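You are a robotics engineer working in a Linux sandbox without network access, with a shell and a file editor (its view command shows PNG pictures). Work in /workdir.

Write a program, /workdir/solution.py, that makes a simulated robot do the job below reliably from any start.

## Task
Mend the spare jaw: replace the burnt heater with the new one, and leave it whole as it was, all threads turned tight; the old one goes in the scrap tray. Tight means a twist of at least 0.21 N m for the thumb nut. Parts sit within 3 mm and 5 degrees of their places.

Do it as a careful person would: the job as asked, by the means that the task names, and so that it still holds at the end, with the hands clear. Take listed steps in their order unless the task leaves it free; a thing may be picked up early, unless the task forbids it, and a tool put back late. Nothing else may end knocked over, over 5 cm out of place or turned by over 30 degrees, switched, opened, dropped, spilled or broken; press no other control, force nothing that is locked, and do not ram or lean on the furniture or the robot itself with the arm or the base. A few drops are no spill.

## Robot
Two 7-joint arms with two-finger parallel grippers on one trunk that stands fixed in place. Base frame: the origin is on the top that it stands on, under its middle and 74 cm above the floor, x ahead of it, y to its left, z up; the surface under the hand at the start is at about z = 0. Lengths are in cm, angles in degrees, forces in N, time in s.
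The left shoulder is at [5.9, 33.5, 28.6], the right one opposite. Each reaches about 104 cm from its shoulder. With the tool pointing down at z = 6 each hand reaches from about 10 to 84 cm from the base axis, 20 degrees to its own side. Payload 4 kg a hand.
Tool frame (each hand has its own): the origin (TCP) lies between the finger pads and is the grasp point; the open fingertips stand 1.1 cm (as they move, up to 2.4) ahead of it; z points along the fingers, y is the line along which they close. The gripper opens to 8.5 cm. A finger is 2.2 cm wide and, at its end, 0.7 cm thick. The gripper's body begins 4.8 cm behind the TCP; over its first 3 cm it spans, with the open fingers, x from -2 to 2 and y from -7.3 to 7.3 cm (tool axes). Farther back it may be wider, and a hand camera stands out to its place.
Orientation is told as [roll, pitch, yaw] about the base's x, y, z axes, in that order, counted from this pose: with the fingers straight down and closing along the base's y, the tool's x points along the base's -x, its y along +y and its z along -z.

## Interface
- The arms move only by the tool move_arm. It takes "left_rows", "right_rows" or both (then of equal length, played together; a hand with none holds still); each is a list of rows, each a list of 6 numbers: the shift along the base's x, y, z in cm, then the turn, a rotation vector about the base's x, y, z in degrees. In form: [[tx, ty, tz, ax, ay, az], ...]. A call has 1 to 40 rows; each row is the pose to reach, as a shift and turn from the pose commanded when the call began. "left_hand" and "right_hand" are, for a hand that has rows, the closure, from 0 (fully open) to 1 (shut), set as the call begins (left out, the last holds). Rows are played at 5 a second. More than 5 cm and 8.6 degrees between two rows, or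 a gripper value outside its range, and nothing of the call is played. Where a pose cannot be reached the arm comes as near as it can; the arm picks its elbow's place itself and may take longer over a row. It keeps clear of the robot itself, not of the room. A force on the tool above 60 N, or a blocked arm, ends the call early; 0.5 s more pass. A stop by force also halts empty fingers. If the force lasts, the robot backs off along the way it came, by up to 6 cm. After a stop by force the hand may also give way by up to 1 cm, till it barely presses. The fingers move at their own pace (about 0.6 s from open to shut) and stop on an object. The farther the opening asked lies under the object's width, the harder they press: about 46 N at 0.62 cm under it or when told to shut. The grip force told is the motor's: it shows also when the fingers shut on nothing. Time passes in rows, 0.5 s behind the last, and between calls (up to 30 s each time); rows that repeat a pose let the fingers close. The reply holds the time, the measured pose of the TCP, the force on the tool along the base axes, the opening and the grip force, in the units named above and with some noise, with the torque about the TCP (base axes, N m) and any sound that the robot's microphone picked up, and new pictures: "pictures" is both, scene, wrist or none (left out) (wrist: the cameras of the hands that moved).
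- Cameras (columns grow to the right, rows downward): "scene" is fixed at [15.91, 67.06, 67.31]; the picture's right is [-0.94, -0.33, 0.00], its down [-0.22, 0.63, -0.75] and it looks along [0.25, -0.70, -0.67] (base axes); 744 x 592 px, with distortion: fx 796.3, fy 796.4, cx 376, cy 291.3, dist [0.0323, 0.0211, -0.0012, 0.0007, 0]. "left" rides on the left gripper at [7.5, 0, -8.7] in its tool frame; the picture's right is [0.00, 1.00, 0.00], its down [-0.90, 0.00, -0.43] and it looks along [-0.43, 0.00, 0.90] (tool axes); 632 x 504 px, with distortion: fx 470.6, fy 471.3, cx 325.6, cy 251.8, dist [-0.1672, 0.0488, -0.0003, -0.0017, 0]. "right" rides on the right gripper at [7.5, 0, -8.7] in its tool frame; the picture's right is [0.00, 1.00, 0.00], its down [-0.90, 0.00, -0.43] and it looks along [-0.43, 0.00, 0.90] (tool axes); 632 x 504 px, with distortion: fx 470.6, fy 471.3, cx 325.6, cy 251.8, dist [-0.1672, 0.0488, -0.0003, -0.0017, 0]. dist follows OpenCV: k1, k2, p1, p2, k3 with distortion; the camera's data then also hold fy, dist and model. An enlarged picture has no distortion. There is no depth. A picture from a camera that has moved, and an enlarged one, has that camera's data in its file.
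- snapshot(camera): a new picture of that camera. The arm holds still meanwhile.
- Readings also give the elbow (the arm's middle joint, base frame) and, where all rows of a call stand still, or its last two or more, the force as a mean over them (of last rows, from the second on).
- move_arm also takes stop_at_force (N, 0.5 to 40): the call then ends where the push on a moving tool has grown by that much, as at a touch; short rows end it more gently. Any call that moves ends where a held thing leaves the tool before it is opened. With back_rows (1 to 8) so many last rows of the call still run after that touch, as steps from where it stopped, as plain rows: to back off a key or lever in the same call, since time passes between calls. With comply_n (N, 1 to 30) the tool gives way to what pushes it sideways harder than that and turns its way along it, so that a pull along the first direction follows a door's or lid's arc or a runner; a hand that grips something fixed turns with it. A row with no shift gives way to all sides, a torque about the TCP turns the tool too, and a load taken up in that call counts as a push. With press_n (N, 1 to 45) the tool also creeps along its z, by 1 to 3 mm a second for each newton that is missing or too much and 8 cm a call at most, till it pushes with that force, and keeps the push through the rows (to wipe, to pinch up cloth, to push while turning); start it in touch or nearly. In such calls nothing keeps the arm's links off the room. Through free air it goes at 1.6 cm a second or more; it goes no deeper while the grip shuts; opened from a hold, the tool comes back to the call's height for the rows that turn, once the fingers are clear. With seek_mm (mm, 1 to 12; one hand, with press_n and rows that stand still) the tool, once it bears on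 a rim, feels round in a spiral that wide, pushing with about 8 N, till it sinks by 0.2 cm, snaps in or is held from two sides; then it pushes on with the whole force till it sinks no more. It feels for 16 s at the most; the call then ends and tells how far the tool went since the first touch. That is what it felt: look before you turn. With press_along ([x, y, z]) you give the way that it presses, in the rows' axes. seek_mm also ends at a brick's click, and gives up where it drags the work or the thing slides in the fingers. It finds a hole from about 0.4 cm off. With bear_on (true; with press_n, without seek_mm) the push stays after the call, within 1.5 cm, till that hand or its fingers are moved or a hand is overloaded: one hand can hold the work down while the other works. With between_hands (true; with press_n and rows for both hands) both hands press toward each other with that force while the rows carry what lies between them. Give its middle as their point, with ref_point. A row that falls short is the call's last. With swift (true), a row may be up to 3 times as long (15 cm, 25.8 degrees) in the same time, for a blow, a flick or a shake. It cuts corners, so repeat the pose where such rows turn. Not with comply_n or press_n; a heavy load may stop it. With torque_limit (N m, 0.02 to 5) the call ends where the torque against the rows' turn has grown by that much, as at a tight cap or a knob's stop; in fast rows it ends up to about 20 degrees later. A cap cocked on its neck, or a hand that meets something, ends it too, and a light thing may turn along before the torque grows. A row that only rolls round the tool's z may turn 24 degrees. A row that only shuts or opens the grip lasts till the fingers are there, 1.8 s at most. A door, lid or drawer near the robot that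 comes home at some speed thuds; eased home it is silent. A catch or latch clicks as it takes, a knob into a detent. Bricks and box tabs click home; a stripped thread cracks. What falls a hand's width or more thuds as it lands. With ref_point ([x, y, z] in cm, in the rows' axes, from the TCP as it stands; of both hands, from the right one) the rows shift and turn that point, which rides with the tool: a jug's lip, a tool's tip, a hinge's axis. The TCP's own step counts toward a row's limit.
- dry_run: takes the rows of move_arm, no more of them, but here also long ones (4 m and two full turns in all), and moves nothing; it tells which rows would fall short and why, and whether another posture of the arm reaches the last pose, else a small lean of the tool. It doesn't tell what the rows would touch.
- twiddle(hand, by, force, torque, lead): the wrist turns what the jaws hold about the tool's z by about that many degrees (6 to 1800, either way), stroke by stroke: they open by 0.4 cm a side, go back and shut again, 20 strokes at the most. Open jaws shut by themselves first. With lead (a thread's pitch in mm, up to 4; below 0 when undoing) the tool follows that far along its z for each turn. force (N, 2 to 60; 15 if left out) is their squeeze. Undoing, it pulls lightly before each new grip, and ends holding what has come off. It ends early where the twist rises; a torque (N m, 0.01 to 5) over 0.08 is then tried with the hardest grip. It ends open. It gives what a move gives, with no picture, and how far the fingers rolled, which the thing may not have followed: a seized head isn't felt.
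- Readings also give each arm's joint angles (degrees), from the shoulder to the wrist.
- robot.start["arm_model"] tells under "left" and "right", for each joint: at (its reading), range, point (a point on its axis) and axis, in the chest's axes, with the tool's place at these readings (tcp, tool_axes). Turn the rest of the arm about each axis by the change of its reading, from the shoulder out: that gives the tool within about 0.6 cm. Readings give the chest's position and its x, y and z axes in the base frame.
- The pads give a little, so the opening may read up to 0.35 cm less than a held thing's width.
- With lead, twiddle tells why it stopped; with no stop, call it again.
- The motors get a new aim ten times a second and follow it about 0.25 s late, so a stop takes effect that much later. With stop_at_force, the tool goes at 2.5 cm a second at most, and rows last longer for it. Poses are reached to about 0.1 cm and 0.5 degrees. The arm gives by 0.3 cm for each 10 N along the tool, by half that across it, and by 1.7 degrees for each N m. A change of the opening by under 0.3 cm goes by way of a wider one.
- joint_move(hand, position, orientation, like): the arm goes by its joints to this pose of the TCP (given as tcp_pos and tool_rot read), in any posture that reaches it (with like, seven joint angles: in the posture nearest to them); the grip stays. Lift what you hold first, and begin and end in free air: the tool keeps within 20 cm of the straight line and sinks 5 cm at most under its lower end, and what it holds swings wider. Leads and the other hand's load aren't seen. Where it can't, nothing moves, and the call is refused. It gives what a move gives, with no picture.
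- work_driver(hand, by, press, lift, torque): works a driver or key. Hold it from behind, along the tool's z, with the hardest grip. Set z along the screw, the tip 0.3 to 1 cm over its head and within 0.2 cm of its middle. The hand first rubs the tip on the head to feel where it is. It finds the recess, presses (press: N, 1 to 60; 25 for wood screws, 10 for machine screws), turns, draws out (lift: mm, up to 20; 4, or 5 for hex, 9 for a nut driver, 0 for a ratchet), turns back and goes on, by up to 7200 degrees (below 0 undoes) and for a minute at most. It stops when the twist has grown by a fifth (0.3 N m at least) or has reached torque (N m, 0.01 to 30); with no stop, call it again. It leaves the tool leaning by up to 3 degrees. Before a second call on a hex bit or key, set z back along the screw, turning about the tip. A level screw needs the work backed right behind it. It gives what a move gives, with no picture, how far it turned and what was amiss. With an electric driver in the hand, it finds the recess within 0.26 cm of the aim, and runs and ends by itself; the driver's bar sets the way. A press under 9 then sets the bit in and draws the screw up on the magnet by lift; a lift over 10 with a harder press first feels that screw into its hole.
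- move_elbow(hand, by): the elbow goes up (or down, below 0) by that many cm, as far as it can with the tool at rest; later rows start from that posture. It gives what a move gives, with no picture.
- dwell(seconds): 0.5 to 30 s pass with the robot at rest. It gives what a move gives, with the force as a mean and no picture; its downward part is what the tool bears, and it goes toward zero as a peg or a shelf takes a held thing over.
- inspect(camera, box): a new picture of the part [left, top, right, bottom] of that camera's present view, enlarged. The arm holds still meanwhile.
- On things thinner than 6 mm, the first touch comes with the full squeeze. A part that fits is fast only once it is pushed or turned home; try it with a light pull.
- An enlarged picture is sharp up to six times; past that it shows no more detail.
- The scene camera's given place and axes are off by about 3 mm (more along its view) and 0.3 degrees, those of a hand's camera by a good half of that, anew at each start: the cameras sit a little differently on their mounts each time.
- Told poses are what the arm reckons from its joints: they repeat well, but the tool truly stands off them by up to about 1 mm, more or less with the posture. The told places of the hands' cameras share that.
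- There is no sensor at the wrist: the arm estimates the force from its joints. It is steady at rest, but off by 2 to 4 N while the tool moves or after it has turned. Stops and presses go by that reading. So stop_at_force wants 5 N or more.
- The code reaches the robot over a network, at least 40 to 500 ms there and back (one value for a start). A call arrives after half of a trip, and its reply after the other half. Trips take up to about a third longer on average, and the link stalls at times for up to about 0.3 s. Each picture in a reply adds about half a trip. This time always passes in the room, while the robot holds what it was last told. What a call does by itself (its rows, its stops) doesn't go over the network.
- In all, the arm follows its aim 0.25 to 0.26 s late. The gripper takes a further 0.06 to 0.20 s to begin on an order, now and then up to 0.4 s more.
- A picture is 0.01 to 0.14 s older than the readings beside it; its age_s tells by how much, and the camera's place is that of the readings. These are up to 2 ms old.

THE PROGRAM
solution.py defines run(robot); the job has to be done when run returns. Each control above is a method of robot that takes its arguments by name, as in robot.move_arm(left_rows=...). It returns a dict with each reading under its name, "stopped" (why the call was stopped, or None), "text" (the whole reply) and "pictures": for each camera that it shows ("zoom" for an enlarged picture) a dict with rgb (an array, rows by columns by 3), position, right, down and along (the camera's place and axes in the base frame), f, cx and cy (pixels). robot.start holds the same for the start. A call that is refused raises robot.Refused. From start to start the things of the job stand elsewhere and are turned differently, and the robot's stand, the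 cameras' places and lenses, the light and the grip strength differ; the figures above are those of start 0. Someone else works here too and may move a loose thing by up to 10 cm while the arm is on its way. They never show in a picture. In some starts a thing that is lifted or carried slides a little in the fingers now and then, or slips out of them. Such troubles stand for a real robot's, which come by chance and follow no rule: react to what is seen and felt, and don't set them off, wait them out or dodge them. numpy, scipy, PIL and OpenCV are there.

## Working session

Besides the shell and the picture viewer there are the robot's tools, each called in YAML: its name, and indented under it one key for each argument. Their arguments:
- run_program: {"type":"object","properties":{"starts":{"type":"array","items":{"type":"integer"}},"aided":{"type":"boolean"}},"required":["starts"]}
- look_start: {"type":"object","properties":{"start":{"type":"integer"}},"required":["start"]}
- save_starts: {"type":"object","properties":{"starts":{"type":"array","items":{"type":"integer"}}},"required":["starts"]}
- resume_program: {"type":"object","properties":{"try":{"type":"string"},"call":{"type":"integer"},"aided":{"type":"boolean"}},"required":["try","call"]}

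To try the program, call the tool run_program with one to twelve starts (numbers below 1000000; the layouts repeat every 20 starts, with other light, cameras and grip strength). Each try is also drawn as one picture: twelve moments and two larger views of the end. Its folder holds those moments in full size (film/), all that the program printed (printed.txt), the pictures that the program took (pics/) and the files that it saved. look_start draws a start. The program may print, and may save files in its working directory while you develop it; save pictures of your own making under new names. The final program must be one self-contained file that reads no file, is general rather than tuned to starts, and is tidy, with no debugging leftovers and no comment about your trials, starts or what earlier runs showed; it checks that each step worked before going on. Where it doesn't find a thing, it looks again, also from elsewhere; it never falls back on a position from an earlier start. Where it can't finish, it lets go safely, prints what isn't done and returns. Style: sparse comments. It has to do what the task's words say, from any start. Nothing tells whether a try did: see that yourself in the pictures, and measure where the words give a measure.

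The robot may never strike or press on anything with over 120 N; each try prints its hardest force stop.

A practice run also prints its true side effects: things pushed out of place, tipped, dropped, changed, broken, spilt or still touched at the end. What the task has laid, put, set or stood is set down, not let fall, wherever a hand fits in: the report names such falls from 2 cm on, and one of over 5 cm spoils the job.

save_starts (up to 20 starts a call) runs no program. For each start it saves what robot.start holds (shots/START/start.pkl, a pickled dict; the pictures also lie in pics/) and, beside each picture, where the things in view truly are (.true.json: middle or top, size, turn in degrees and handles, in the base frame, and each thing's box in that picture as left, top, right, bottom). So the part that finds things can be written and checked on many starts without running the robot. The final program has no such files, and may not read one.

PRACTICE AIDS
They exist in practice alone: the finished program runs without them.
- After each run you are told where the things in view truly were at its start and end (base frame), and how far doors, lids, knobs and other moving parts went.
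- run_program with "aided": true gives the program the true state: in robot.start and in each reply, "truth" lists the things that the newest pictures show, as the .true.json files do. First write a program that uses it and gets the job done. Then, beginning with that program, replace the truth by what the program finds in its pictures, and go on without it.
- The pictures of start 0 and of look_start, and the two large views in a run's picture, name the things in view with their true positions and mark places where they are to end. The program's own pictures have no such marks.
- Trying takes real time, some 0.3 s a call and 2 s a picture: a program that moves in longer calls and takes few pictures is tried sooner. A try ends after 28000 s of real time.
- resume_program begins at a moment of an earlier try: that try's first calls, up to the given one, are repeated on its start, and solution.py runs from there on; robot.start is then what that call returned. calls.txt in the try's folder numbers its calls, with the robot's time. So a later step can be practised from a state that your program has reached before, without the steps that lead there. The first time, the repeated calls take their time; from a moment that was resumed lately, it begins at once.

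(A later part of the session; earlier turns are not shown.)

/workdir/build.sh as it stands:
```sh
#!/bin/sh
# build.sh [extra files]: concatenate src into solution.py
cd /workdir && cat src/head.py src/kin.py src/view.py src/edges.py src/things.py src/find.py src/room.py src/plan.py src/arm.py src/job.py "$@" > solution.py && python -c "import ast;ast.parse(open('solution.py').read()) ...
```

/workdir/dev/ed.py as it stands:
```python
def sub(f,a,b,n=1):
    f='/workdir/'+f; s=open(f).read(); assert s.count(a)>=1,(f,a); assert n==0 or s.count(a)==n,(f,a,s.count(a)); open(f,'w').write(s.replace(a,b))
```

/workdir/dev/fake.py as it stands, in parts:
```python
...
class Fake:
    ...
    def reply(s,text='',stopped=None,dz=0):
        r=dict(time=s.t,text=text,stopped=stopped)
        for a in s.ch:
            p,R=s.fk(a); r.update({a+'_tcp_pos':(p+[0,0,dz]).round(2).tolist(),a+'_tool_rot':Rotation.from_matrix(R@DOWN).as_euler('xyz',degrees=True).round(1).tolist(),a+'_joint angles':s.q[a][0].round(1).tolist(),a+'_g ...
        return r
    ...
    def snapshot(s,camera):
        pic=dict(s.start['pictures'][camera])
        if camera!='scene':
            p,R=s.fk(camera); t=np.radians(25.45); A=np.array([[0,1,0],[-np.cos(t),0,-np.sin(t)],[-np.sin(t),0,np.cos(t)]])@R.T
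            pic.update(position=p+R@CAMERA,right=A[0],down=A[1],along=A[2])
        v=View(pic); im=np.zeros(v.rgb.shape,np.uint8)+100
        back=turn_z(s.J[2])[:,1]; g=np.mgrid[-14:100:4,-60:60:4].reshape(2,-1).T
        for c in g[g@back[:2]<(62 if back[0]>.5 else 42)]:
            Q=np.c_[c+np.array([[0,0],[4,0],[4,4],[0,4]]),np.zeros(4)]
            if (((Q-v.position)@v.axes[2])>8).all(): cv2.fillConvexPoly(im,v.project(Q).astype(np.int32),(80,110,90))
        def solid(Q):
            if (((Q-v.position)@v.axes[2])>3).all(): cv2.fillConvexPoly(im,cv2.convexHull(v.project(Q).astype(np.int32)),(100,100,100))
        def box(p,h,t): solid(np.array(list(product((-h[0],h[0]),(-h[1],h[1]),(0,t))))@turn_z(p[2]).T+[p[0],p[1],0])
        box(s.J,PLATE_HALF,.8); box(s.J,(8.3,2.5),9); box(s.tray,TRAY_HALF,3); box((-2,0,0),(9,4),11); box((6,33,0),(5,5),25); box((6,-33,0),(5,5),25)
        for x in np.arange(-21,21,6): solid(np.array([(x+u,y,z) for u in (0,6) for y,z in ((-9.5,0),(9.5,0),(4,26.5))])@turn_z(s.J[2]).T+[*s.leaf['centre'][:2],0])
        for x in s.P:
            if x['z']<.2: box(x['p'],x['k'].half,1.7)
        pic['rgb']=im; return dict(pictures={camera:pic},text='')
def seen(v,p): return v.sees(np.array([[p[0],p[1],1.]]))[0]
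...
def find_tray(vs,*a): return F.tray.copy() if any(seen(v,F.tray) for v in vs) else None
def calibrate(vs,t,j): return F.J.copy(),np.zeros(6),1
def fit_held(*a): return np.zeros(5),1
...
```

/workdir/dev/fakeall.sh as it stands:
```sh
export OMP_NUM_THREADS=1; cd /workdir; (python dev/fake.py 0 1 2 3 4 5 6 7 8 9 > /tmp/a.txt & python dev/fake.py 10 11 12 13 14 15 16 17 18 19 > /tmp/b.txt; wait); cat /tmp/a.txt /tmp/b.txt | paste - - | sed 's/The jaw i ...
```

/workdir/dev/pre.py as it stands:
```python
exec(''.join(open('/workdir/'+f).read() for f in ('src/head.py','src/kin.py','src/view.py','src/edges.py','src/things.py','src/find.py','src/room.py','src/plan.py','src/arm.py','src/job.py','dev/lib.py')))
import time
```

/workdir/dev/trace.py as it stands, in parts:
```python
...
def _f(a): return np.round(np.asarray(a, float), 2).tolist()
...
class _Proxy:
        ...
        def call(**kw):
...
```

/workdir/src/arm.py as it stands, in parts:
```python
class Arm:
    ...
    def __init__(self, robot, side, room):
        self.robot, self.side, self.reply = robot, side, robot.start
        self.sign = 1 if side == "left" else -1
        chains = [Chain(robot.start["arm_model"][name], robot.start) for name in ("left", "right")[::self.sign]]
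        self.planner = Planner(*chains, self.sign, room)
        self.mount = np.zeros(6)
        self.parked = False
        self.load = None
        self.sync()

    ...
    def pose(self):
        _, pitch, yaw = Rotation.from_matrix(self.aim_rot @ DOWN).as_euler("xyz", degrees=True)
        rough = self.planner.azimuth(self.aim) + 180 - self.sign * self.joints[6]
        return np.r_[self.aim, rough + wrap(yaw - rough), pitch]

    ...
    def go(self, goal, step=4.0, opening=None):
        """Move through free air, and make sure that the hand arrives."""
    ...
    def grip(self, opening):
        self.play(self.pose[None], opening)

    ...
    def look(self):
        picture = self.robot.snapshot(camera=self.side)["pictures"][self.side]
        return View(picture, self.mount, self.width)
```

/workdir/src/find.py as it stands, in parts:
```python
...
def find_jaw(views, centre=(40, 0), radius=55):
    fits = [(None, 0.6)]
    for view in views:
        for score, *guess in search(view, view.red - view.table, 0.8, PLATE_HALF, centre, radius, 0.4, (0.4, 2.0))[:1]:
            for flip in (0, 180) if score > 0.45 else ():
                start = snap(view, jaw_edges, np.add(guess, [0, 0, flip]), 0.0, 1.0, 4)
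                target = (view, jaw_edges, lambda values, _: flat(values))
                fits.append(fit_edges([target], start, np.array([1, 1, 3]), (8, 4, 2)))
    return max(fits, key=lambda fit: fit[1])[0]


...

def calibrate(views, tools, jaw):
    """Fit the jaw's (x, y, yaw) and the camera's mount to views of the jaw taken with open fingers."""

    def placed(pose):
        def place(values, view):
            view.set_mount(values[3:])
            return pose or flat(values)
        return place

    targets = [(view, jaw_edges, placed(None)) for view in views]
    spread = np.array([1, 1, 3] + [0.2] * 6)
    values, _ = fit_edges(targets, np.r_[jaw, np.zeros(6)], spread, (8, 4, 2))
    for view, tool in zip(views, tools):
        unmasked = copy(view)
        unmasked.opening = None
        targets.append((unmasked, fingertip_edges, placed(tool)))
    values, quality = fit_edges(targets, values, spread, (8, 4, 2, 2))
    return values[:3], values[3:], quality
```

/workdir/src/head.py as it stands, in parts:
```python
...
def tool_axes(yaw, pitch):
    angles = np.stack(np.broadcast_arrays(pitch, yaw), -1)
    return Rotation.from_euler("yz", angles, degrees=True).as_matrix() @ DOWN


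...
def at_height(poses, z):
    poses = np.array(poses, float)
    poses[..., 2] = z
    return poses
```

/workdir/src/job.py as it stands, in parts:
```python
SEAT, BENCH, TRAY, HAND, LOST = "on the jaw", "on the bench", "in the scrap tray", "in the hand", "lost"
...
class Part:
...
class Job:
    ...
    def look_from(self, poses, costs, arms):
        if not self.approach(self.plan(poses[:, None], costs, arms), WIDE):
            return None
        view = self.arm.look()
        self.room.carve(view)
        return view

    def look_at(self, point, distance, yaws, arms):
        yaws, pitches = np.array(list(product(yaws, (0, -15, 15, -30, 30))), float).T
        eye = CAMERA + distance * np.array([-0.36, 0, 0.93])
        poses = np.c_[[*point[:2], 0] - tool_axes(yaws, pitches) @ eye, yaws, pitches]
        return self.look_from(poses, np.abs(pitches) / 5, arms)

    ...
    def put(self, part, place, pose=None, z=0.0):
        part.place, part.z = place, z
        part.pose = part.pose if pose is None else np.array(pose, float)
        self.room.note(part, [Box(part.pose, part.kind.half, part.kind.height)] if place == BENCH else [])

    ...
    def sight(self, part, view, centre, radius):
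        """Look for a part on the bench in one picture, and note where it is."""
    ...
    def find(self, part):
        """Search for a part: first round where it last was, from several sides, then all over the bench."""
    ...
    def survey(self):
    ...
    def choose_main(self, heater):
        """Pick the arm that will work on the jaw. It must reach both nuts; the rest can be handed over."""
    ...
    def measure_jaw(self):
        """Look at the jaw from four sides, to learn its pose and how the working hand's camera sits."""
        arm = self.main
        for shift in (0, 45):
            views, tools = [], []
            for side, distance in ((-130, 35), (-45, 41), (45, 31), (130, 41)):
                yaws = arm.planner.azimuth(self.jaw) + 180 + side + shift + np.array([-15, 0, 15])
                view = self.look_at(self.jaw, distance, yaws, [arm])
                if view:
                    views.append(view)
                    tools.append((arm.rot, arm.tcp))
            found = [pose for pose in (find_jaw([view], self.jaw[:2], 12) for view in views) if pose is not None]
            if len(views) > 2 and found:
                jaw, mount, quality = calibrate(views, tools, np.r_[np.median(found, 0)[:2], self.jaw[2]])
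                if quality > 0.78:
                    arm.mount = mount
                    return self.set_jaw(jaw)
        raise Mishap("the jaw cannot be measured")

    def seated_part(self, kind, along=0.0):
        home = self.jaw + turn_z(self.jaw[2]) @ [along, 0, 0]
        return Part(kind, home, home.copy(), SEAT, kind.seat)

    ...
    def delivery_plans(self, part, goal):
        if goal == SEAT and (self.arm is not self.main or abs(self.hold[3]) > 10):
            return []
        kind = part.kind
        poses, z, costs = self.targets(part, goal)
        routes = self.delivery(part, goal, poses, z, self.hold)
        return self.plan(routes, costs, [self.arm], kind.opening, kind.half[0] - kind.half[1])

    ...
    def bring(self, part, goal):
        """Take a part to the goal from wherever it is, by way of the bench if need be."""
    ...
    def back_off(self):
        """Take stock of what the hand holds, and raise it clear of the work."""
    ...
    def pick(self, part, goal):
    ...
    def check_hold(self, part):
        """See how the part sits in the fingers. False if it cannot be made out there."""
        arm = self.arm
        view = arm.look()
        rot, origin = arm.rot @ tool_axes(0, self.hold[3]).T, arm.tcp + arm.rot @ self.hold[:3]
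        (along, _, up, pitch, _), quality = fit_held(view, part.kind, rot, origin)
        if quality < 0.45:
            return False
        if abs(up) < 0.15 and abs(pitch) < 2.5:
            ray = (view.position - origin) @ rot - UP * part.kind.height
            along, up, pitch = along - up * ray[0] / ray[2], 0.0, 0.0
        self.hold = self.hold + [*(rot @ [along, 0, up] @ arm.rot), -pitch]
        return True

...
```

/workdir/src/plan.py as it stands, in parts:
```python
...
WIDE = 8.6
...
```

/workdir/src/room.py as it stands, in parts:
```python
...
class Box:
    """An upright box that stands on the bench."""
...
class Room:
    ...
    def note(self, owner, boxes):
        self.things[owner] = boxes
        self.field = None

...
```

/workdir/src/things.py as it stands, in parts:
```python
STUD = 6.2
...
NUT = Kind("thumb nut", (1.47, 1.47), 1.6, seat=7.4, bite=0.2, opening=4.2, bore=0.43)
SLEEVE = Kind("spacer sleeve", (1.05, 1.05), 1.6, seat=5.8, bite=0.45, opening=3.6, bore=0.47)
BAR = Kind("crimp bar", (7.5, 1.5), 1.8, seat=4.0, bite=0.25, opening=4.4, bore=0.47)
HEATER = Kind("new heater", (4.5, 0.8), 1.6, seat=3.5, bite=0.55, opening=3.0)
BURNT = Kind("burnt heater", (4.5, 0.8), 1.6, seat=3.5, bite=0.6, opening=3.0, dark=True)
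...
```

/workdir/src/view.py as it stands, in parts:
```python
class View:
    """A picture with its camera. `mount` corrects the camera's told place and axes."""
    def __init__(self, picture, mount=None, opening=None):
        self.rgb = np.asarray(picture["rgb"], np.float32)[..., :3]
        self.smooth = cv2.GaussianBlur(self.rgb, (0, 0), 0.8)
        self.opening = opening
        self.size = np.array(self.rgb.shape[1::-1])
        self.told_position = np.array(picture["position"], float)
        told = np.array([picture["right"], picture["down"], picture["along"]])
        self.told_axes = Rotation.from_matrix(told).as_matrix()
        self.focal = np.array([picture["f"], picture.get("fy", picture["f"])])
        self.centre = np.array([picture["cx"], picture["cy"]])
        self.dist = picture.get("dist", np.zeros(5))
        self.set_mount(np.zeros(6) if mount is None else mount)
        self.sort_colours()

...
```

```bash
cd /workdir
python - <<'E'
exec(open('/workdir/dev/ed.py').read())
sub('src/arm.py','''        picture = self.robot.snapshot(camera=self.side)["pictures"][self.side]
        return View(picture, self.mount, self.width)
''','''        self.call("snapshot", camera=self.side)
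        return View(self.reply["pictures"][self.side], self.mount, self.width)
''')
sub('dev/fake.py',"return dict(pictures={camera:pic},text='')","return dict(s.reply(),pictures={camera:pic})")
E
cat > dev/drops.py <<'E'

import json
def _work(self, steps):
    rng = np.random.default_rng(int(abs(self.robot.start['right_tcp_pos'][0]) * 1000))
    views = self.survey()
    heater = Part(HEATER, self.jaw, self.jaw.copy(), LOST, 0.0)
    if not any(self.sight(heater, view, (35, 0), 50) for view in views[::-1]): self.find(heater)
    self.choose_main(heater); self.measure_jaw(); heater.home = self.jaw
    print('MOUNT', self.main.side, self.main.mount.tolist(), self.jaw.tolist())
    nuts, sleeves = ([self.seated_part(kind, along) for along in (-STUD, STUD)] for kind in (NUT, SLEEVE))
    bar, burnt = self.seated_part(BAR), self.seated_part(BURNT)
    known = {}
    def truth(part):
        out = []
        for cam in ('scene', self.arm.side):
            for t in self.robot.snapshot(camera=cam).get('truth', []):
                if t['name'] == part.kind.name and 'centre' in t and t not in out: out.append(t)
        return out
    def cycle(part, goal, count):
        for k in range(count):
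            self.back_off()
            for _ in range(3):
                if not self.arm.load: self.pick(part, goal)
            arm = self.arm
            if not arm.load: return
            others = [t['centre'] for t in truth(part) if t['centre'][2] < 9.5]
            plans = self.delivery_plans(part, goal) or self.delivery_plans(part, BENCH)
            a, b = arm.pose, plans[0].route[0]
            share = rng.uniform(0, 1); p = a + share * (b - a)
            arm.go(p)
            arm.load = None; arm.grip(2 * part.kind.half[1] + 0.7); self.robot.dwell(seconds=4)
            arm.go(at_height(arm.pose, 24), opening=WIDE)
            T = [t for t in truth(part) if all(np.linalg.norm(np.subtract(t['centre'], c)) > .3 for c in others)]
            print('DROP', part.kind.name, 'from', _f(p), 'to', [(t['centre'], t['yaw'], t['tilt']) for t in T])
            self.put(part, LOST)
            if not T: return
            t = T[0]; c = np.array(t['centre']); tilt = t['tilt']
            plain = c[2] < 1.1 and (min(tilt, 180 - tilt) < 3 and part.kind is not BAR or tilt < 3)
            if not plain:
                yaw = arm.pose[3]
                for dist, by in ((30, 0), (30, 120), (30, 240)):
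                    if self.look_at(c, dist, yaw + by + np.array([-30, 0, 30]), [self.arm]): print('VIEW', part.kind.name, json.dumps([t['centre'], t['yaw'], t['tilt']]))
                self.room.note(part, [Box(np.r_[c[:2], t['yaw']], part.kind.half, c[2] + 1.5)])
                return
            self.put(part, BENCH, [*c[:2], t['yaw']])
            goal = SEAT if part.kind is not BURNT else TRAY
    for part, goal, n in ((heater, SEAT, 2), (nuts[0], BENCH, 4), (nuts[1], BENCH, 4), (sleeves[0], BENCH, 4), (sleeves[1], BENCH, 4), (bar, BENCH, 3), (burnt, TRAY, 2)):
        try: cycle(part, goal, n)
        except (Mishap, IndexError) as m:
            print('MISHAP', part.kind.name, m)
            try:
                self.back_off()
                if self.arm.load: self.bring(part, BENCH)
            except Mishap: pass
    steps.clear()
Job.work = _work
E
./build.sh dev/trace.py dev/drops.py
```

```text
1421 solution.py
```

run_program:
  starts: [400,401,402,404,406,407,408,412,416,419]
  aided: true

```text
start 400: the program ran to its end; ended at 14 s after 9 calls; force stops 0; side effects: none; picture: runs/017_start400/film.png
truly, at the start (base frame, cm): new heater middle [27.7, 23.2, 0.8], turned 152.0 degrees; crimp bar middle [31.5, -5.0, 5.0], turned -90.0 degrees; spacer sleeve middle [31.5, 1.2, 6.6], turned -90.0 degrees; spacer sleeve middle [31.5, -11.2, 6.6], turned -90.0 degrees; thumb nut middle [31.5, 1.2, 8.2], turned -90.0 degrees; thumb nut middle [31.5, -11.2, 8.2], turned -90.0 degrees; scrap top [31.5, -30.0, 0.5], turned -90.0 degrees; leaflet middle [60.8, -8.4, 13.3], turned -101.0 degrees; scrap tray middle [31.5, -30.0, 1.5], turned -90.0 degrees
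truly, at the end (base frame, cm): new heater middle [27.7, 23.2, 0.8], turned 152.0 degrees; crimp bar middle [31.5, -5.0, 5.0], turned -90.0 degrees; spacer sleeve middle [31.5, 1.2, 6.6], turned -90.0 degrees; spacer sleeve middle [31.5, -11.2, 6.6], turned -90.0 degrees; thumb nut middle [31.5, 1.2, 8.2], turned -90.0 degrees; thumb nut middle [31.5, -11.2, 8.2], turned -90.0 degrees; scrap top [31.5, -30.0, 0.5], turned -90.0 degrees; leaflet middle [60.8, -8.4, 13.3], turned -101.0 degrees
KeyError: 'right_grip_width' | CPU 1 | []

start 401: the program ran to its end; ended at 16 s after 9 calls; force stops 0; side effects: none; picture: runs/017_start401/film.png
truly, at the start (base frame, cm): new heater middle [18.2, 18.8, 0.8], turned 85.0 degrees; crimp bar middle [26.5, 5.0, 5.0], turned -90.0 degrees; spacer sleeve middle [26.5, 11.2, 6.6], turned -90.0 degrees; spacer sleeve middle [26.5, -1.2, 6.6], turned -90.0 degrees; thumb nut middle [26.5, 11.2, 8.2], turned -90.0 degrees; thumb nut middle [26.5, -1.2, 8.2], turned -90.0 degrees; scrap top [26.5, -20.0, 0.5], turned -90.0 degrees; leaflet middle [47.9, 14.5, 13.3], turned -104.0 degrees; scrap tray middle [26.5, -20.0, 1.5], turned -90.0 degrees
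truly, at the end (base frame, cm): new heater middle [18.2, 18.8, 0.8], turned 85.0 degrees; crimp bar middle [26.5, 5.0, 5.0], turned -90.0 degrees; spacer sleeve middle [26.5, 11.2, 6.6], turned -90.0 degrees; spacer sleeve middle [26.5, -1.2, 6.6], turned -90.0 degrees; thumb nut middle [26.5, 11.2, 8.2], turned -90.0 degrees; thumb nut middle [26.5, -1.2, 8.2], turned -90.0 degrees; scrap top [26.5, -20.0, 0.5], turned -90.0 degrees; leaflet middle [47.9, 14.5, 13.3], turned -104.0 degrees
KeyError: 'right_grip_width' | CPU 1 | []

start 402: the program ran to its end; ended at 14 s after 9 calls; force stops 0; side effects: none; picture: runs/017_start402/film.png
truly, at the start (base frame, cm): new heater middle [32.3, 16.9, 0.8], turned -34.0 degrees; crimp bar middle [31.5, 0.0, 5.0], turned -90.0 degrees; spacer sleeve middle [31.5, 6.2, 6.6], turned -90.0 degrees; spacer sleeve middle [31.5, -6.2, 6.6], turned -90.0 degrees; thumb nut middle [31.5, 6.2, 8.2], turned -90.0 degrees; thumb nut middle [31.5, -6.2, 8.2], turned -90.0 degrees; scrap top [31.5, -25.0, 0.5], turned -90.0 degrees; leaflet middle [58.2, -12.6, 13.3], turned -89.0 degrees; scrap tray middle [31.5, -25.0, 1.5], turned -90.0 degrees
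truly, at the end (base frame, cm): new heater middle [32.3, 16.9, 0.8], turned -34.0 degrees; crimp bar middle [31.5, 0.0, 5.0], turned -90.0 degrees; spacer sleeve middle [31.5, -6.2, 6.6], turned -90.0 degrees; thumb nut middle [31.5, 6.2, 8.2], turned -90.0 degrees; thumb nut middle [31.5, -6.2, 8.2], turned -90.0 degrees; scrap top [31.5, -25.0, 0.5], turned -90.0 degrees; leaflet middle [58.2, -12.6, 13.3], turned -89.0 degrees
KeyError: 'right_grip_width' | CPU 1 | []

start 404: the program ran to its end; ended at 17 s after 9 calls; force stops 0; side effects: none; picture: runs/017_start404/film.png
truly, at the start (base frame, cm): new heater middle [45.1, 5.6, 0.8], turned -19.0 degrees; crimp bar middle [55.0, -3.5, 5.0], turned 0.0 degrees; spacer sleeve middle [48.8, -3.5, 6.6], turned 0.0 degrees; spacer sleeve middle [61.2, -3.5, 6.6], turned 0.0 degrees; thumb nut middle [48.8, -3.5, 8.2], turned 0.0 degrees; thumb nut middle [61.2, -3.5, 8.2], turned 0.0 degrees; scrap top [80.0, -3.5, 0.5], turned 0.0 degrees; scrap tray middle [80.0, -3.5, 1.5], turned 0.0 degrees
truly, at the end (base frame, cm): new heater middle [45.1, 5.6, 0.8], turned -19.0 degrees; crimp bar middle [55.0, -3.5, 5.0], turned 0.0 degrees; spacer sleeve middle [48.8, -3.5, 6.6], turned 0.0 degrees; spacer sleeve middle [61.2, -3.5, 6.6], turned 0.0 degrees; thumb nut middle [48.8, -3.5, 8.2], turned 0.0 degrees; thumb nut middle [61.2, -3.5, 8.2], turned 0.0 degrees; scrap top [80.0, -3.5, 0.5], turned 0.0 degrees
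KeyError: 'right_grip_width' | CPU 1 | []

start 406: the program ran to its end; ended at 16 s after 9 calls; force stops 0; side effects: none; picture: runs/017_start406/film.png
truly, at the start (base frame, cm): new heater middle [33.3, 22.7, 0.8], turned -70.0 degrees; crimp bar middle [26.5, 5.0, 5.0], turned -90.0 degrees; spacer sleeve middle [26.5, 11.2, 6.6], turned -90.0 degrees; spacer sleeve middle [26.5, -1.2, 6.6], turned -90.0 degrees; thumb nut middle [26.5, 11.2, 8.2], turned -90.0 degrees; thumb nut middle [26.5, -1.2, 8.2], turned -90.0 degrees; scrap top [26.5, -20.0, 0.5], turned -90.0 degrees; leaflet middle [56.2, 10.9, 13.3], turned -97.0 degrees; scrap tray middle [26.5, -20.0, 1.5], turned -90.0 degrees
truly, at the end (base frame, cm): new heater middle [33.3, 22.7, 0.8], turned -70.0 degrees; crimp bar middle [26.5, 5.0, 5.0], turned -90.0 degrees; spacer sleeve middle [26.5, 11.2, 6.6], turned -90.0 degrees; spacer sleeve middle [26.5, -1.2, 6.6], turned -90.0 degrees; thumb nut middle [26.5, 11.2, 8.2], turned -90.0 degrees; thumb nut middle [26.5, -1.2, 8.2], turned -90.0 degrees; scrap top [26.5, -20.0, 0.5], turned -90.0 degrees; leaflet middle [56.2, 10.9, 13.3], turned -97.0 degrees
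KeyError: 'right_grip_width' | CPU 1 | []

start 407: the program ran to its end; ended at 19 s after 9 calls; force stops 0; side effects: none; picture: runs/017_start407/film.png
truly, at the start (base frame, cm): new heater middle [24.2, 20.2, 0.8], turned 47.0 degrees; crimp bar middle [31.5, -5.0, 5.0], turned -90.0 degrees; spacer sleeve middle [31.5, 1.2, 6.6], turned -90.0 degrees; spacer sleeve middle [31.5, -11.2, 6.6], turned -90.0 degrees; thumb nut middle [31.5, 1.2, 8.2], turned -90.0 degrees; thumb nut middle [31.5, -11.2, 8.2], turned -90.0 degrees; leaflet middle [54.4, 7.8, 13.3], turned -92.0 degrees; scrap tray middle [31.5, -30.0, 1.5], turned -90.0 degrees
truly, at the end (base frame, cm): new heater middle [24.2, 20.2, 0.8], turned 47.0 degrees; crimp bar middle [31.5, -5.0, 5.0], turned -90.0 degrees; spacer sleeve middle [31.5, 1.2, 6.6], turned -90.0 degrees; spacer sleeve middle [31.5, -11.2, 6.6], turned -90.0 degrees; thumb nut middle [31.5, 1.2, 8.2], turned -90.0 degrees; thumb nut middle [31.5, -11.2, 8.2], turned -90.0 degrees; scrap top [31.5, -30.0, 0.5], turned -90.0 degrees; leaflet middle [54.4, 7.8, 13.3], turned -92.0 degrees
KeyError: 'right_grip_width' | CPU 1 | []

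start 408: the program ran to its end; ended at 17 s after 9 calls; force stops 0; side effects: none; picture: runs/017_start408/film.png
truly, at the start (base frame, cm): new heater middle [26.9, 21.6, 0.8], turned -87.0 degrees; crimp bar middle [31.5, 0.0, 5.0], turned -90.0 degrees; spacer sleeve middle [31.5, 6.2, 6.6], turned -90.0 degrees; spacer sleeve middle [31.5, -6.2, 6.6], turned -90.0 degrees; thumb nut middle [31.5, 6.2, 8.2], turned -90.0 degrees; thumb nut middle [31.5, -6.2, 8.2], turned -90.0 degrees; scrap top [31.5, -25.0, 0.5], turned -90.0 degrees; leaflet middle [61.2, 8.2, 13.3], turned -103.0 degrees; scrap tray middle [31.5, -25.0, 1.5], turned -90.0 degrees
truly, at the end (base frame, cm): new heater middle [26.9, 21.6, 0.8], turned -87.0 degrees; crimp bar middle [31.5, 0.0, 5.0], turned -90.0 degrees; spacer sleeve middle [31.5, 6.2, 6.6], turned -90.0 degrees; spacer sleeve middle [31.5, -6.2, 6.6], turned -90.0 degrees; thumb nut middle [31.5, 6.2, 8.2], turned -90.0 degrees; thumb nut middle [31.5, -6.2, 8.2], turned -90.0 degrees; scrap top [31.5, -25.0, 0.5], turned -90.0 degrees; leaflet middle [61.2, 8.2, 13.3], turned -103.0 degrees
KeyError: 'right_grip_width' | CPU 1 | []

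start 412: the program ran to its end; ended at 18 s after 9 calls; force stops 0; side effects: none; picture: runs/017_start412/film.png
truly, at the start (base frame, cm): new heater middle [23.8, 24.6, 0.8], turned -90.0 degrees; crimp bar middle [26.5, 5.0, 5.0], turned -90.0 degrees; spacer sleeve middle [26.5, 11.2, 6.6], turned -90.0 degrees; spacer sleeve middle [26.5, -1.2, 6.6], turned -90.0 degrees; thumb nut middle [26.5, 11.2, 8.2], turned -90.0 degrees; thumb nut middle [26.5, -1.2, 8.2], turned -90.0 degrees; scrap top [26.5, -20.0, 0.5], turned -90.0 degrees; leaflet middle [57.0, 9.2, 13.3], turned -83.0 degrees; scrap tray middle [26.5, -20.0, 1.5], turned -90.0 degrees
truly, at the end (base frame, cm): new heater middle [23.8, 24.6, 0.8], turned -90.0 degrees; crimp bar middle [26.5, 5.0, 5.0], turned -90.0 degrees; spacer sleeve middle [26.5, 11.2, 6.6], turned -90.0 degrees; spacer sleeve middle [26.5, -1.2, 6.6], turned -90.0 degrees; thumb nut middle [26.5, 11.2, 8.2], turned -90.0 degrees; thumb nut middle [26.5, -1.2, 8.2], turned -90.0 degrees; scrap top [26.5, -20.0, 0.5], turned -90.0 degrees; leaflet middle [57.0, 9.2, 13.3], turned -83.0 degrees
KeyError: 'right_grip_width' | CPU 1 | []

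start 416: the program ran to its end; ended at 16 s after 9 calls; force stops 0; side effects: none; picture: runs/017_start416/film.png
truly, at the start (base frame, cm): new heater middle [22.4, 23.5, 0.8], turned 107.0 degrees; crimp bar middle [31.5, 0.0, 5.0], turned -90.0 degrees; spacer sleeve middle [31.5, 6.2, 6.6], turned -90.0 degrees; spacer sleeve middle [31.5, -6.2, 6.6], turned -90.0 degrees; thumb nut middle [31.5, 6.2, 8.2], turned -90.0 degrees; thumb nut middle [31.5, -6.2, 8.2], turned -90.0 degrees; leaflet middle [57.1, -7.8, 13.3], turned -89.0 degrees; scrap tray middle [31.5, -25.0, 1.5], turned -90.0 degrees
truly, at the end (base frame, cm): new heater middle [22.4, 23.5, 0.8], turned 107.0 degrees; crimp bar middle [31.5, 0.0, 5.0], turned -90.0 degrees; spacer sleeve middle [31.5, 6.2, 6.6], turned -90.0 degrees; spacer sleeve middle [31.5, -6.2, 6.6], turned -90.0 degrees; thumb nut middle [31.5, 6.2, 8.2], turned -90.0 degrees; thumb nut middle [31.5, -6.2, 8.2], turned -90.0 degrees; scrap top [31.5, -25.0, 0.5], turned -90.0 degrees; leaflet middle [57.1, -7.8, 13.3], turned -89.0 degrees
KeyError: 'right_grip_width' | CPU 1 | []

start 419: the program ran to its end; ended at 16 s after 9 calls; force stops 0; side effects: none; picture: runs/017_start419/film.png
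truly, at the start (base frame, cm): new heater middle [22.6, 22.8, 0.8], turned -3.0 degrees; crimp bar middle [31.5, 0.0, 5.0], turned -90.0 degrees; spacer sleeve middle [31.5, 6.2, 6.6], turned -90.0 degrees; spacer sleeve middle [31.5, -6.2, 6.6], turned -90.0 degrees; thumb nut middle [31.5, 6.2, 8.2], turned -90.0 degrees; thumb nut middle [31.5, -6.2, 8.2], turned -90.0 degrees; leaflet middle [57.0, -1.3, 13.3], turned -90.0 degrees; scrap tray middle [31.5, -25.0, 1.5], turned -90.0 degrees
truly, at the end (base frame, cm): new heater middle [22.6, 22.8, 0.8], turned -3.0 degrees; crimp bar middle [31.5, 0.0, 5.0], turned -90.0 degrees; spacer sleeve middle [31.5, 6.2, 6.6], turned -90.0 degrees; spacer sleeve middle [31.5, -6.2, 6.6], turned -90.0 degrees; thumb nut middle [31.5, 6.2, 8.2], turned -90.0 degrees; thumb nut middle [31.5, -6.2, 8.2], turned -90.0 degrees; scrap top [31.5, -25.0, 0.5], turned -90.0 degrees; leaflet middle [57.0, -1.3, 13.3], turned -90.0 degrees
KeyError: 'right_grip_width' | CPU 1 | []
```

```bash
cd /workdir
python - <<'E'
exec(open('/workdir/dev/ed.py').read())
sub('src/arm.py','''        self.call("snapshot", camera=self.side)
        return View(self.reply["pictures"][self.side], self.mount, self.width)
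''','''        """A picture of the hand's camera, with the tool's pose at that moment."""
        view = View(self.robot.snapshot(camera=self.side)["pictures"][self.side], self.mount, self.width)
        rot = view.told_axes.T @ self.camera_axes
        view.tool = rot, view.told_position - rot @ self.camera_place
        return view
''')
sub('src/arm.py','''        self.mount = np.zeros(6)
''','''        view = View(robot.start["pictures"][side])
        self.camera_axes, self.camera_place = view.told_axes @ self.rot, (view.told_position - self.tcp) @ self.rot
        self.mount = np.zeros(6)
''')
sub('src/view.py','''        self.opening = opening
''','''        self.opening, self.tool = opening, None
''')
sub('dev/fake.py',"return dict(s.reply(),pictures={camera:pic})","return dict(text='',pictures={camera:pic})")
sub('dev/fake.py',"def calibrate(vs,t,j):","def calibrate(vs,j):")
sub('src/find.py','def calibrate(views, tools, jaw):','def calibrate(views, jaw):')
sub('src/find.py','for view, tool in zip(views, tools):','for view in views:')
sub('src/find.py','placed(tool)','placed(view.tool)')
sub('src/job.py','''            views, tools = [], []
''','''            views = []
''')
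sub('src/job.py','''                    tools.append((arm.rot, arm.tcp))
''','')
sub('src/job.py','calibrate(views, tools, ','calibrate(views, ')
sub('src/job.py','''        arm = self.arm
        view = arm.look()
        rot, origin = arm.rot @ tool_axes(0, self.hold[3]).T, arm.tcp + arm.rot @ self.hold[:3]
''','''        view = self.arm.look()
        tool, tcp = view.tool
        rot, origin = tool @ tool_axes(0, self.hold[3]).T, tcp + tool @ self.hold[:3]
''')
sub('src/job.py','rot @ [along, 0, up] @ arm.rot','rot @ [along, 0, up] @ tool')
E
OMP_NUM_THREADS=1 python dev/fake.py 0 | cut -c1-150; ./build.sh dev/trace.py dev/drops.py
```

```text
0 The jaw is mended. | CPU 16 | []
    sim 770 cpu 15 swings 7 picks 12 costs r6 r2 r7 r6 r8 r2 r4 r6 r15 r8 r14 r11 r12 r8 r12 r9 r15 r8 r20 r10 r7 r18 r13 r12 r10 r3 r1 r4 r2 r7 r5 r1
1425 solution.py
```

run_program:
  starts: [400]
  aided: true

```text
start 400: the program ran to its end; ended at 589 s after 302 calls; force stops 0; side effects: none; picture: runs/018_start400/film.png
truly, at the start (base frame, cm): new heater middle [27.7, 23.2, 0.8], turned 152.0 degrees; crimp bar middle [31.5, -5.0, 5.0], turned -90.0 degrees; spacer sleeve middle [31.5, 1.2, 6.6], turned -90.0 degrees; spacer sleeve middle [31.5, -11.2, 6.6], turned -90.0 degrees; thumb nut middle [31.5, 1.2, 8.2], turned -90.0 degrees; thumb nut middle [31.5, -11.2, 8.2], turned -90.0 degrees; scrap top [31.5, -30.0, 0.5], turned -90.0 degrees; leaflet middle [60.8, -8.4, 13.3], turned -101.0 degrees; scrap tray middle [31.5, -30.0, 1.5], turned -90.0 degrees
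truly, at the end (base frame, cm): new heater middle [45.7, -9.6, 0.8], turned -117.0 degrees; crimp bar middle [21.5, 14.8, 1.0], turned -156.0 degrees; thumb nut middle [22.1, 2.1, 1.5], turned 94.0 degrees; burnt heater middle [31.0, -28.4, 1.3], turned -90.0 degrees; scrap top [31.5, -30.0, 0.5], turned -90.0 degrees
The jaw is mended. | CPU 27 | []
```

```bash
cd /workdir; grep -h -e '^DROP' -e '^MISHAP' -e '^MOUNT' runs/018_start400/log.txt | cut -c1-200
```

```text
MOUNT right [-0.16144198365376178, -0.1259186316057645, 0.018497246092526964, 0.11283690694064626, -0.05875346281079394, -0.21088599711353204] [31.541914936582394, -5.031913637930007, 269.907165031514
DROP new heater from [28.96, 14.3, 12.62, 312.11, 0.02] to [([29.0, 14.3, 0.8], 132.0, 0)]
DROP new heater from [31.34, -3.48, 12.6, 273.3, 0.0] to [([45.7, -9.6, 0.8], -117.0, 90)]
DROP thumb nut from [30.72, 1.1, 12.6, 319.07, -0.04] to [([22.1, 2.1, 1.5], 94.0, 90)]
DROP thumb nut from [31.09, 9.94, 12.6, 278.91, 0.01] to [([19.5, 9.8, 0.8], 89.0, 180)]
DROP spacer sleeve from [31.49, 2.7, 12.59, 236.34, -0.02] to [([-2.7, 34.9, 1.1], -33.0, 90), ([31.5, -11.2, 6.6], -90.0, 0)]
DROP spacer sleeve from [31.2, 4.74, 12.61, 198.91, -0.02] to [([30.8, 7.4, 1.2], -81.0, 28)]
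DROP crimp bar from [31.13, 11.14, 12.6, 200.72, -0.01] to [([31.1, 11.3, 1.0], -160.0, 0)]
DROP crimp bar from [31.35, 3.08, 12.59, 235.16, 0.0] to [([21.5, 14.8, 1.0], -156.0, 180)]
DROP burnt heater from [31.69, -28.34, 12.6, 269.99, 0.01] to [([31.0, -28.4, 1.3], -90.0, 0)]
```

run_program:
  starts: [401,402,404,406,407,408,412,416,419,423]
  aided: true

```text
start 401: the program ran to its end; ended at 568 s after 254 calls; force stops 0; side effects: sj sleeve0 on the floor; picture: runs/019_start401/film.png
truly, at the start (base frame, cm): new heater middle [18.2, 18.8, 0.8], turned 85.0 degrees; crimp bar middle [26.5, 5.0, 5.0], turned -90.0 degrees; spacer sleeve middle [26.5, 11.2, 6.6], turned -90.0 degrees; spacer sleeve middle [26.5, -1.2, 6.6], turned -90.0 degrees; thumb nut middle [26.5, 11.2, 8.2], turned -90.0 degrees; thumb nut middle [26.5, -1.2, 8.2], turned -90.0 degrees; scrap top [26.5, -20.0, 0.5], turned -90.0 degrees; leaflet middle [47.9, 14.5, 13.3], turned -104.0 degrees; scrap tray middle [26.5, -20.0, 1.5], turned -90.0 degrees
truly, at the end (base frame, cm): new heater middle [20.2, 15.5, 0.8], turned 87.0 degrees; crimp bar middle [7.4, 11.9, 1.0], turned -92.0 degrees; spacer sleeve middle [13.2, 3.0, 0.8], turned -56.0 degrees; thumb nut middle [15.3, 9.4, 0.8], turned -38.0 degrees; thumb nut middle [17.2, 6.3, 0.8], turned -172.0 degrees; burnt heater middle [25.4, -8.6, 2.8], turned -105.0 degrees; scrap top [26.5, -20.1, 0.5], turned -90.0 degrees
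The jaw is mended. | CPU 30 | []

start 402: the program ran to its end; ended at 665 s after 399 calls; force stops 0; side effects: none; picture: runs/019_start402/film.png
truly, at the start (base frame, cm): new heater middle [32.3, 16.9, 0.8], turned -34.0 degrees; crimp bar middle [31.5, 0.0, 5.0], turned -90.0 degrees; spacer sleeve middle [31.5, 6.2, 6.6], turned -90.0 degrees; spacer sleeve middle [31.5, -6.2, 6.6], turned -90.0 degrees; thumb nut middle [31.5, 6.2, 8.2], turned -90.0 degrees; thumb nut middle [31.5, -6.2, 8.2], turned -90.0 degrees; scrap top [31.5, -25.0, 0.5], turned -90.0 degrees; leaflet middle [58.2, -12.6, 13.3], turned -89.0 degrees; scrap tray middle [31.5, -25.0, 1.5], turned -90.0 degrees
truly, at the end (base frame, cm): crimp bar middle [23.0, -4.6, 1.0], turned -77.0 degrees; spacer sleeve middle [24.1, -27.0, 1.1], turned 95.0 degrees; burnt heater middle [30.1, -21.6, 2.6], turned -81.0 degrees; scrap top [31.5, -25.0, 0.5], turned -90.0 degrees
The jaw is mended. | CPU 30 | []

start 404: the program ran to its end; ended at 571 s after 228 calls; force stops 0; side effects: none; picture: runs/019_start404/film.png
truly, at the start (base frame, cm): new heater middle [45.1, 5.6, 0.8], turned -19.0 degrees; crimp bar middle [55.0, -3.5, 5.0], turned 0.0 degrees; spacer sleeve middle [48.8, -3.5, 6.6], turned 0.0 degrees; spacer sleeve middle [61.2, -3.5, 6.6], turned 0.0 degrees; thumb nut middle [48.8, -3.5, 8.2], turned 0.0 degrees; thumb nut middle [61.2, -3.5, 8.2], turned 0.0 degrees; scrap top [80.0, -3.5, 0.5], turned 0.0 degrees; scrap tray middle [80.0, -3.5, 1.5], turned 0.0 degrees
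truly, at the end (base frame, cm): new heater middle [50.8, 10.1, 0.8], turned -18.0 degrees; crimp bar middle [55.0, -3.5, 5.0], turned 0.0 degrees; spacer sleeve middle [50.8, -8.4, 1.6], turned 122.0 degrees; spacer sleeve middle [61.2, -3.5, 6.6], turned 0.0 degrees; thumb nut middle [44.3, -11.3, 0.8], turned 56.0 degrees; thumb nut middle [61.2, -3.5, 8.9], turned 128.0 degrees; scrap top [80.0, -3.5, 0.5], turned 0.0 degrees
The jaw is mended. | CPU 29 | []

start 406: the program ran to its end; ended at 731 s after 396 calls; force stops 0; side effects: none; picture: runs/019_start406/film.png
truly, at the start (base frame, cm): new heater middle [33.3, 22.7, 0.8], turned -70.0 degrees; crimp bar middle [26.5, 5.0, 5.0], turned -90.0 degrees; spacer sleeve middle [26.5, 11.2, 6.6], turned -90.0 degrees; spacer sleeve middle [26.5, -1.2, 6.6], turned -90.0 degrees; thumb nut middle [26.5, 11.2, 8.2], turned -90.0 degrees; thumb nut middle [26.5, -1.2, 8.2], turned -90.0 degrees; scrap top [26.5, -20.0, 0.5], turned -90.0 degrees; leaflet middle [56.2, 10.9, 13.3], turned -97.0 degrees; scrap tray middle [26.5, -20.0, 1.5], turned -90.0 degrees
truly, at the end (base frame, cm): new heater middle [43.6, 11.0, 0.8], turned -74.0 degrees; spacer sleeve middle [16.3, 6.6, 0.8], turned -85.0 degrees; thumb nut middle [20.5, 10.6, 0.9], turned -11.0 degrees; burnt heater middle [26.7, 5.0, 4.6], turned -89.0 degrees
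The jaw is mended. | CPU 41 | []

start 407: the program ran to its end; ended at 785 s after 336 calls; force stops 0; side effects: sj heater old was dropped, not set down; picture: runs/019_start407/film.png
truly, at the start (base frame, cm): new heater middle [24.2, 20.2, 0.8], turned 47.0 degrees; crimp bar middle [31.5, -5.0, 5.0], turned -90.0 degrees; spacer sleeve middle [31.5, 1.2, 6.6], turned -90.0 degrees; spacer sleeve middle [31.5, -11.2, 6.6], turned -90.0 degrees; thumb nut middle [31.5, 1.2, 8.2], turned -90.0 degrees; thumb nut middle [31.5, -11.2, 8.2], turned -90.0 degrees; leaflet middle [54.4, 7.8, 13.3], turned -92.0 degrees; scrap tray middle [31.5, -30.0, 1.5], turned -90.0 degrees
truly, at the end (base frame, cm): new heater middle [21.0, 18.5, 0.8], turned -25.0 degrees; crimp bar middle [34.4, 12.4, 1.5], turned -56.0 degrees; spacer sleeve middle [28.4, 8.6, 1.1], turned -166.0 degrees; spacer sleeve middle [40.8, 3.3, 0.8], turned 38.0 degrees; thumb nut middle [15.8, 3.5, 0.8], turned 174.0 degrees; thumb nut middle [39.9, 11.0, 0.8], turned 77.0 degrees; burnt heater middle [31.4, -29.6, 1.3], turned 91.0 degrees; scrap top [31.5, -30.0, 0.5], turned -90.0 degrees
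The jaw is mended. | CPU 26 | []

start 408: the program ran to its end; ended at 743 s after 338 calls; force stops 0; side effects: sj nut1 on the floor; sj heater old was dropped, not set down; picture: runs/019_start408/film.png
truly, at the start (base frame, cm): new heater middle [26.9, 21.6, 0.8], turned -87.0 degrees; crimp bar middle [31.5, 0.0, 5.0], turned -90.0 degrees; spacer sleeve middle [31.5, 6.2, 6.6], turned -90.0 degrees; spacer sleeve middle [31.5, -6.2, 6.6], turned -90.0 degrees; thumb nut middle [31.5, 6.2, 8.2], turned -90.0 degrees; thumb nut middle [31.5, -6.2, 8.2], turned -90.0 degrees; scrap top [31.5, -25.0, 0.5], turned -90.0 degrees; leaflet middle [61.2, 8.2, 13.3], turned -103.0 degrees; scrap tray middle [31.5, -25.0, 1.5], turned -90.0 degrees
truly, at the end (base frame, cm): new heater middle [19.1, 10.9, 0.8], turned -110.0 degrees; crimp bar middle [28.1, 5.6, 5.6], turned -172.0 degrees; spacer sleeve middle [33.4, 9.7, 1.6], turned -84.0 degrees; spacer sleeve middle [49.3, 4.1, 1.1], turned 156.0 degrees; thumb nut middle [30.0, 13.1, 0.8], turned 12.0 degrees; burnt heater middle [40.8, -4.3, 0.8], turned -93.0 degrees
The jaw is mended. | CPU 27 | []

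start 412: the program ran to its end; ended at 217 s after 110 calls; force stops 0; side effects: none; picture: runs/019_start412/film.png
truly, at the start (base frame, cm): new heater middle [23.8, 24.6, 0.8], turned -90.0 degrees; crimp bar middle [26.5, 5.0, 5.0], turned -90.0 degrees; spacer sleeve middle [26.5, 11.2, 6.6], turned -90.0 degrees; spacer sleeve middle [26.5, -1.2, 6.6], turned -90.0 degrees; thumb nut middle [26.5, 11.2, 8.2], turned -90.0 degrees; thumb nut middle [26.5, -1.2, 8.2], turned -90.0 degrees; scrap top [26.5, -20.0, 0.5], turned -90.0 degrees; leaflet middle [57.0, 9.2, 13.3], turned -83.0 degrees; scrap tray middle [26.5, -20.0, 1.5], turned -90.0 degrees
truly, at the end (base frame, cm): new heater middle [26.6, 5.0, 6.8], turned -108.0 degrees; crimp bar middle [26.5, 5.0, 5.0], turned -90.0 degrees; spacer sleeve middle [26.5, 11.2, 6.6], turned -90.0 degrees; spacer sleeve middle [26.5, -1.2, 6.6], turned -90.0 degrees; thumb nut middle [26.5, 11.2, 8.2], turned -90.0 degrees; thumb nut middle [26.5, -1.2, 8.2], turned -90.0 degrees; scrap top [26.5, -20.0, 0.5], turned -90.0 degrees
The jaw is mended. | CPU 26 | []

start 416: the program ran to its end; ended at 790 s after 476 calls; force stops 2, the hardest at 60 N; side effects: none; picture: runs/019_start416/film.png
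truly, at the start (base frame, cm): new heater middle [22.4, 23.5, 0.8], turned 107.0 degrees; crimp bar middle [31.5, 0.0, 5.0], turned -90.0 degrees; spacer sleeve middle [31.5, 6.2, 6.6], turned -90.0 degrees; spacer sleeve middle [31.5, -6.2, 6.6], turned -90.0 degrees; thumb nut middle [31.5, 6.2, 8.2], turned -90.0 degrees; thumb nut middle [31.5, -6.2, 8.2], turned -90.0 degrees; leaflet middle [57.1, -7.8, 13.3], turned -89.0 degrees; scrap tray middle [31.5, -25.0, 1.5], turned -90.0 degrees
truly, at the end (base frame, cm): new heater middle [22.1, 2.6, 0.8], turned 51.0 degrees; crimp bar middle [31.5, 0.0, 5.0], turned -90.0 degrees; spacer sleeve middle [31.5, -6.2, 6.6], turned -90.0 degrees; thumb nut middle [31.5, 6.2, 8.2], turned -90.0 degrees; thumb nut middle [31.5, -6.2, 8.2], turned -90.0 degrees; scrap top [31.5, -25.0, 0.5], turned -90.0 degrees
The jaw is mended. | CPU 109 | ['crimp bar: it is no longer in the fingers', 'crimp bar: it is nowhere to be seen', 'crimp bar: it is nowhere to be seen', 'crimp bar: it is nowhere to be seen']

start 419: the program ran to its end; ended at 599 s after 297 calls; force stops 0; side effects: sj heater old was dropped, not set down; picture: runs/019_start419/film.png
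truly, at the start (base frame, cm): new heater middle [22.6, 22.8, 0.8], turned -3.0 degrees; crimp bar middle [31.5, 0.0, 5.0], turned -90.0 degrees; spacer sleeve middle [31.5, 6.2, 6.6], turned -90.0 degrees; spacer sleeve middle [31.5, -6.2, 6.6], turned -90.0 degrees; thumb nut middle [31.5, 6.2, 8.2], turned -90.0 degrees; thumb nut middle [31.5, -6.2, 8.2], turned -90.0 degrees; leaflet middle [57.0, -1.3, 13.3], turned -90.0 degrees; scrap tray middle [31.5, -25.0, 1.5], turned -90.0 degrees
truly, at the end (base frame, cm): new heater middle [18.8, 2.1, 0.8], turned -86.0 degrees; crimp bar middle [28.2, 6.1, 5.7], turned -169.0 degrees; spacer sleeve middle [31.9, 10.5, 1.6], turned 67.0 degrees; spacer sleeve middle [46.4, -9.3, 1.1], turned 177.0 degrees; thumb nut middle [45.9, 17.5, 0.8], turned 38.0 degrees; burnt heater middle [31.6, -21.5, 1.3], turned -151.0 degrees; scrap top [31.5, -25.0, 0.5], turned -90.0 degrees
The jaw is mended. | CPU 32 | []

start 423: the program ran to its end; ended at 572 s after 285 calls; force stops 0; side effects: sj sleeve1 on the floor; picture: runs/019_start423/film.png
truly, at the start (base frame, cm): new heater middle [42.7, 19.9, 0.8], turned 160.0 degrees; crimp bar middle [31.5, 5.0, 5.0], turned -90.0 degrees; spacer sleeve middle [31.5, 11.2, 6.6], turned -90.0 degrees; thumb nut middle [31.5, 11.2, 8.2], turned -90.0 degrees; leaflet middle [61.2, -3.6, 13.3], turned -84.0 degrees; scrap tray middle [31.5, -20.0, 1.5], turned -90.0 degrees
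truly, at the end (base frame, cm): new heater middle [39.7, 15.6, 0.8], turned 142.0 degrees; spacer sleeve middle [15.0, -6.9, 1.1], turned 109.0 degrees; burnt heater middle [35.7, -11.5, 0.8], turned 177.0 degrees
The jaw is mended. | CPU 24 | []
```

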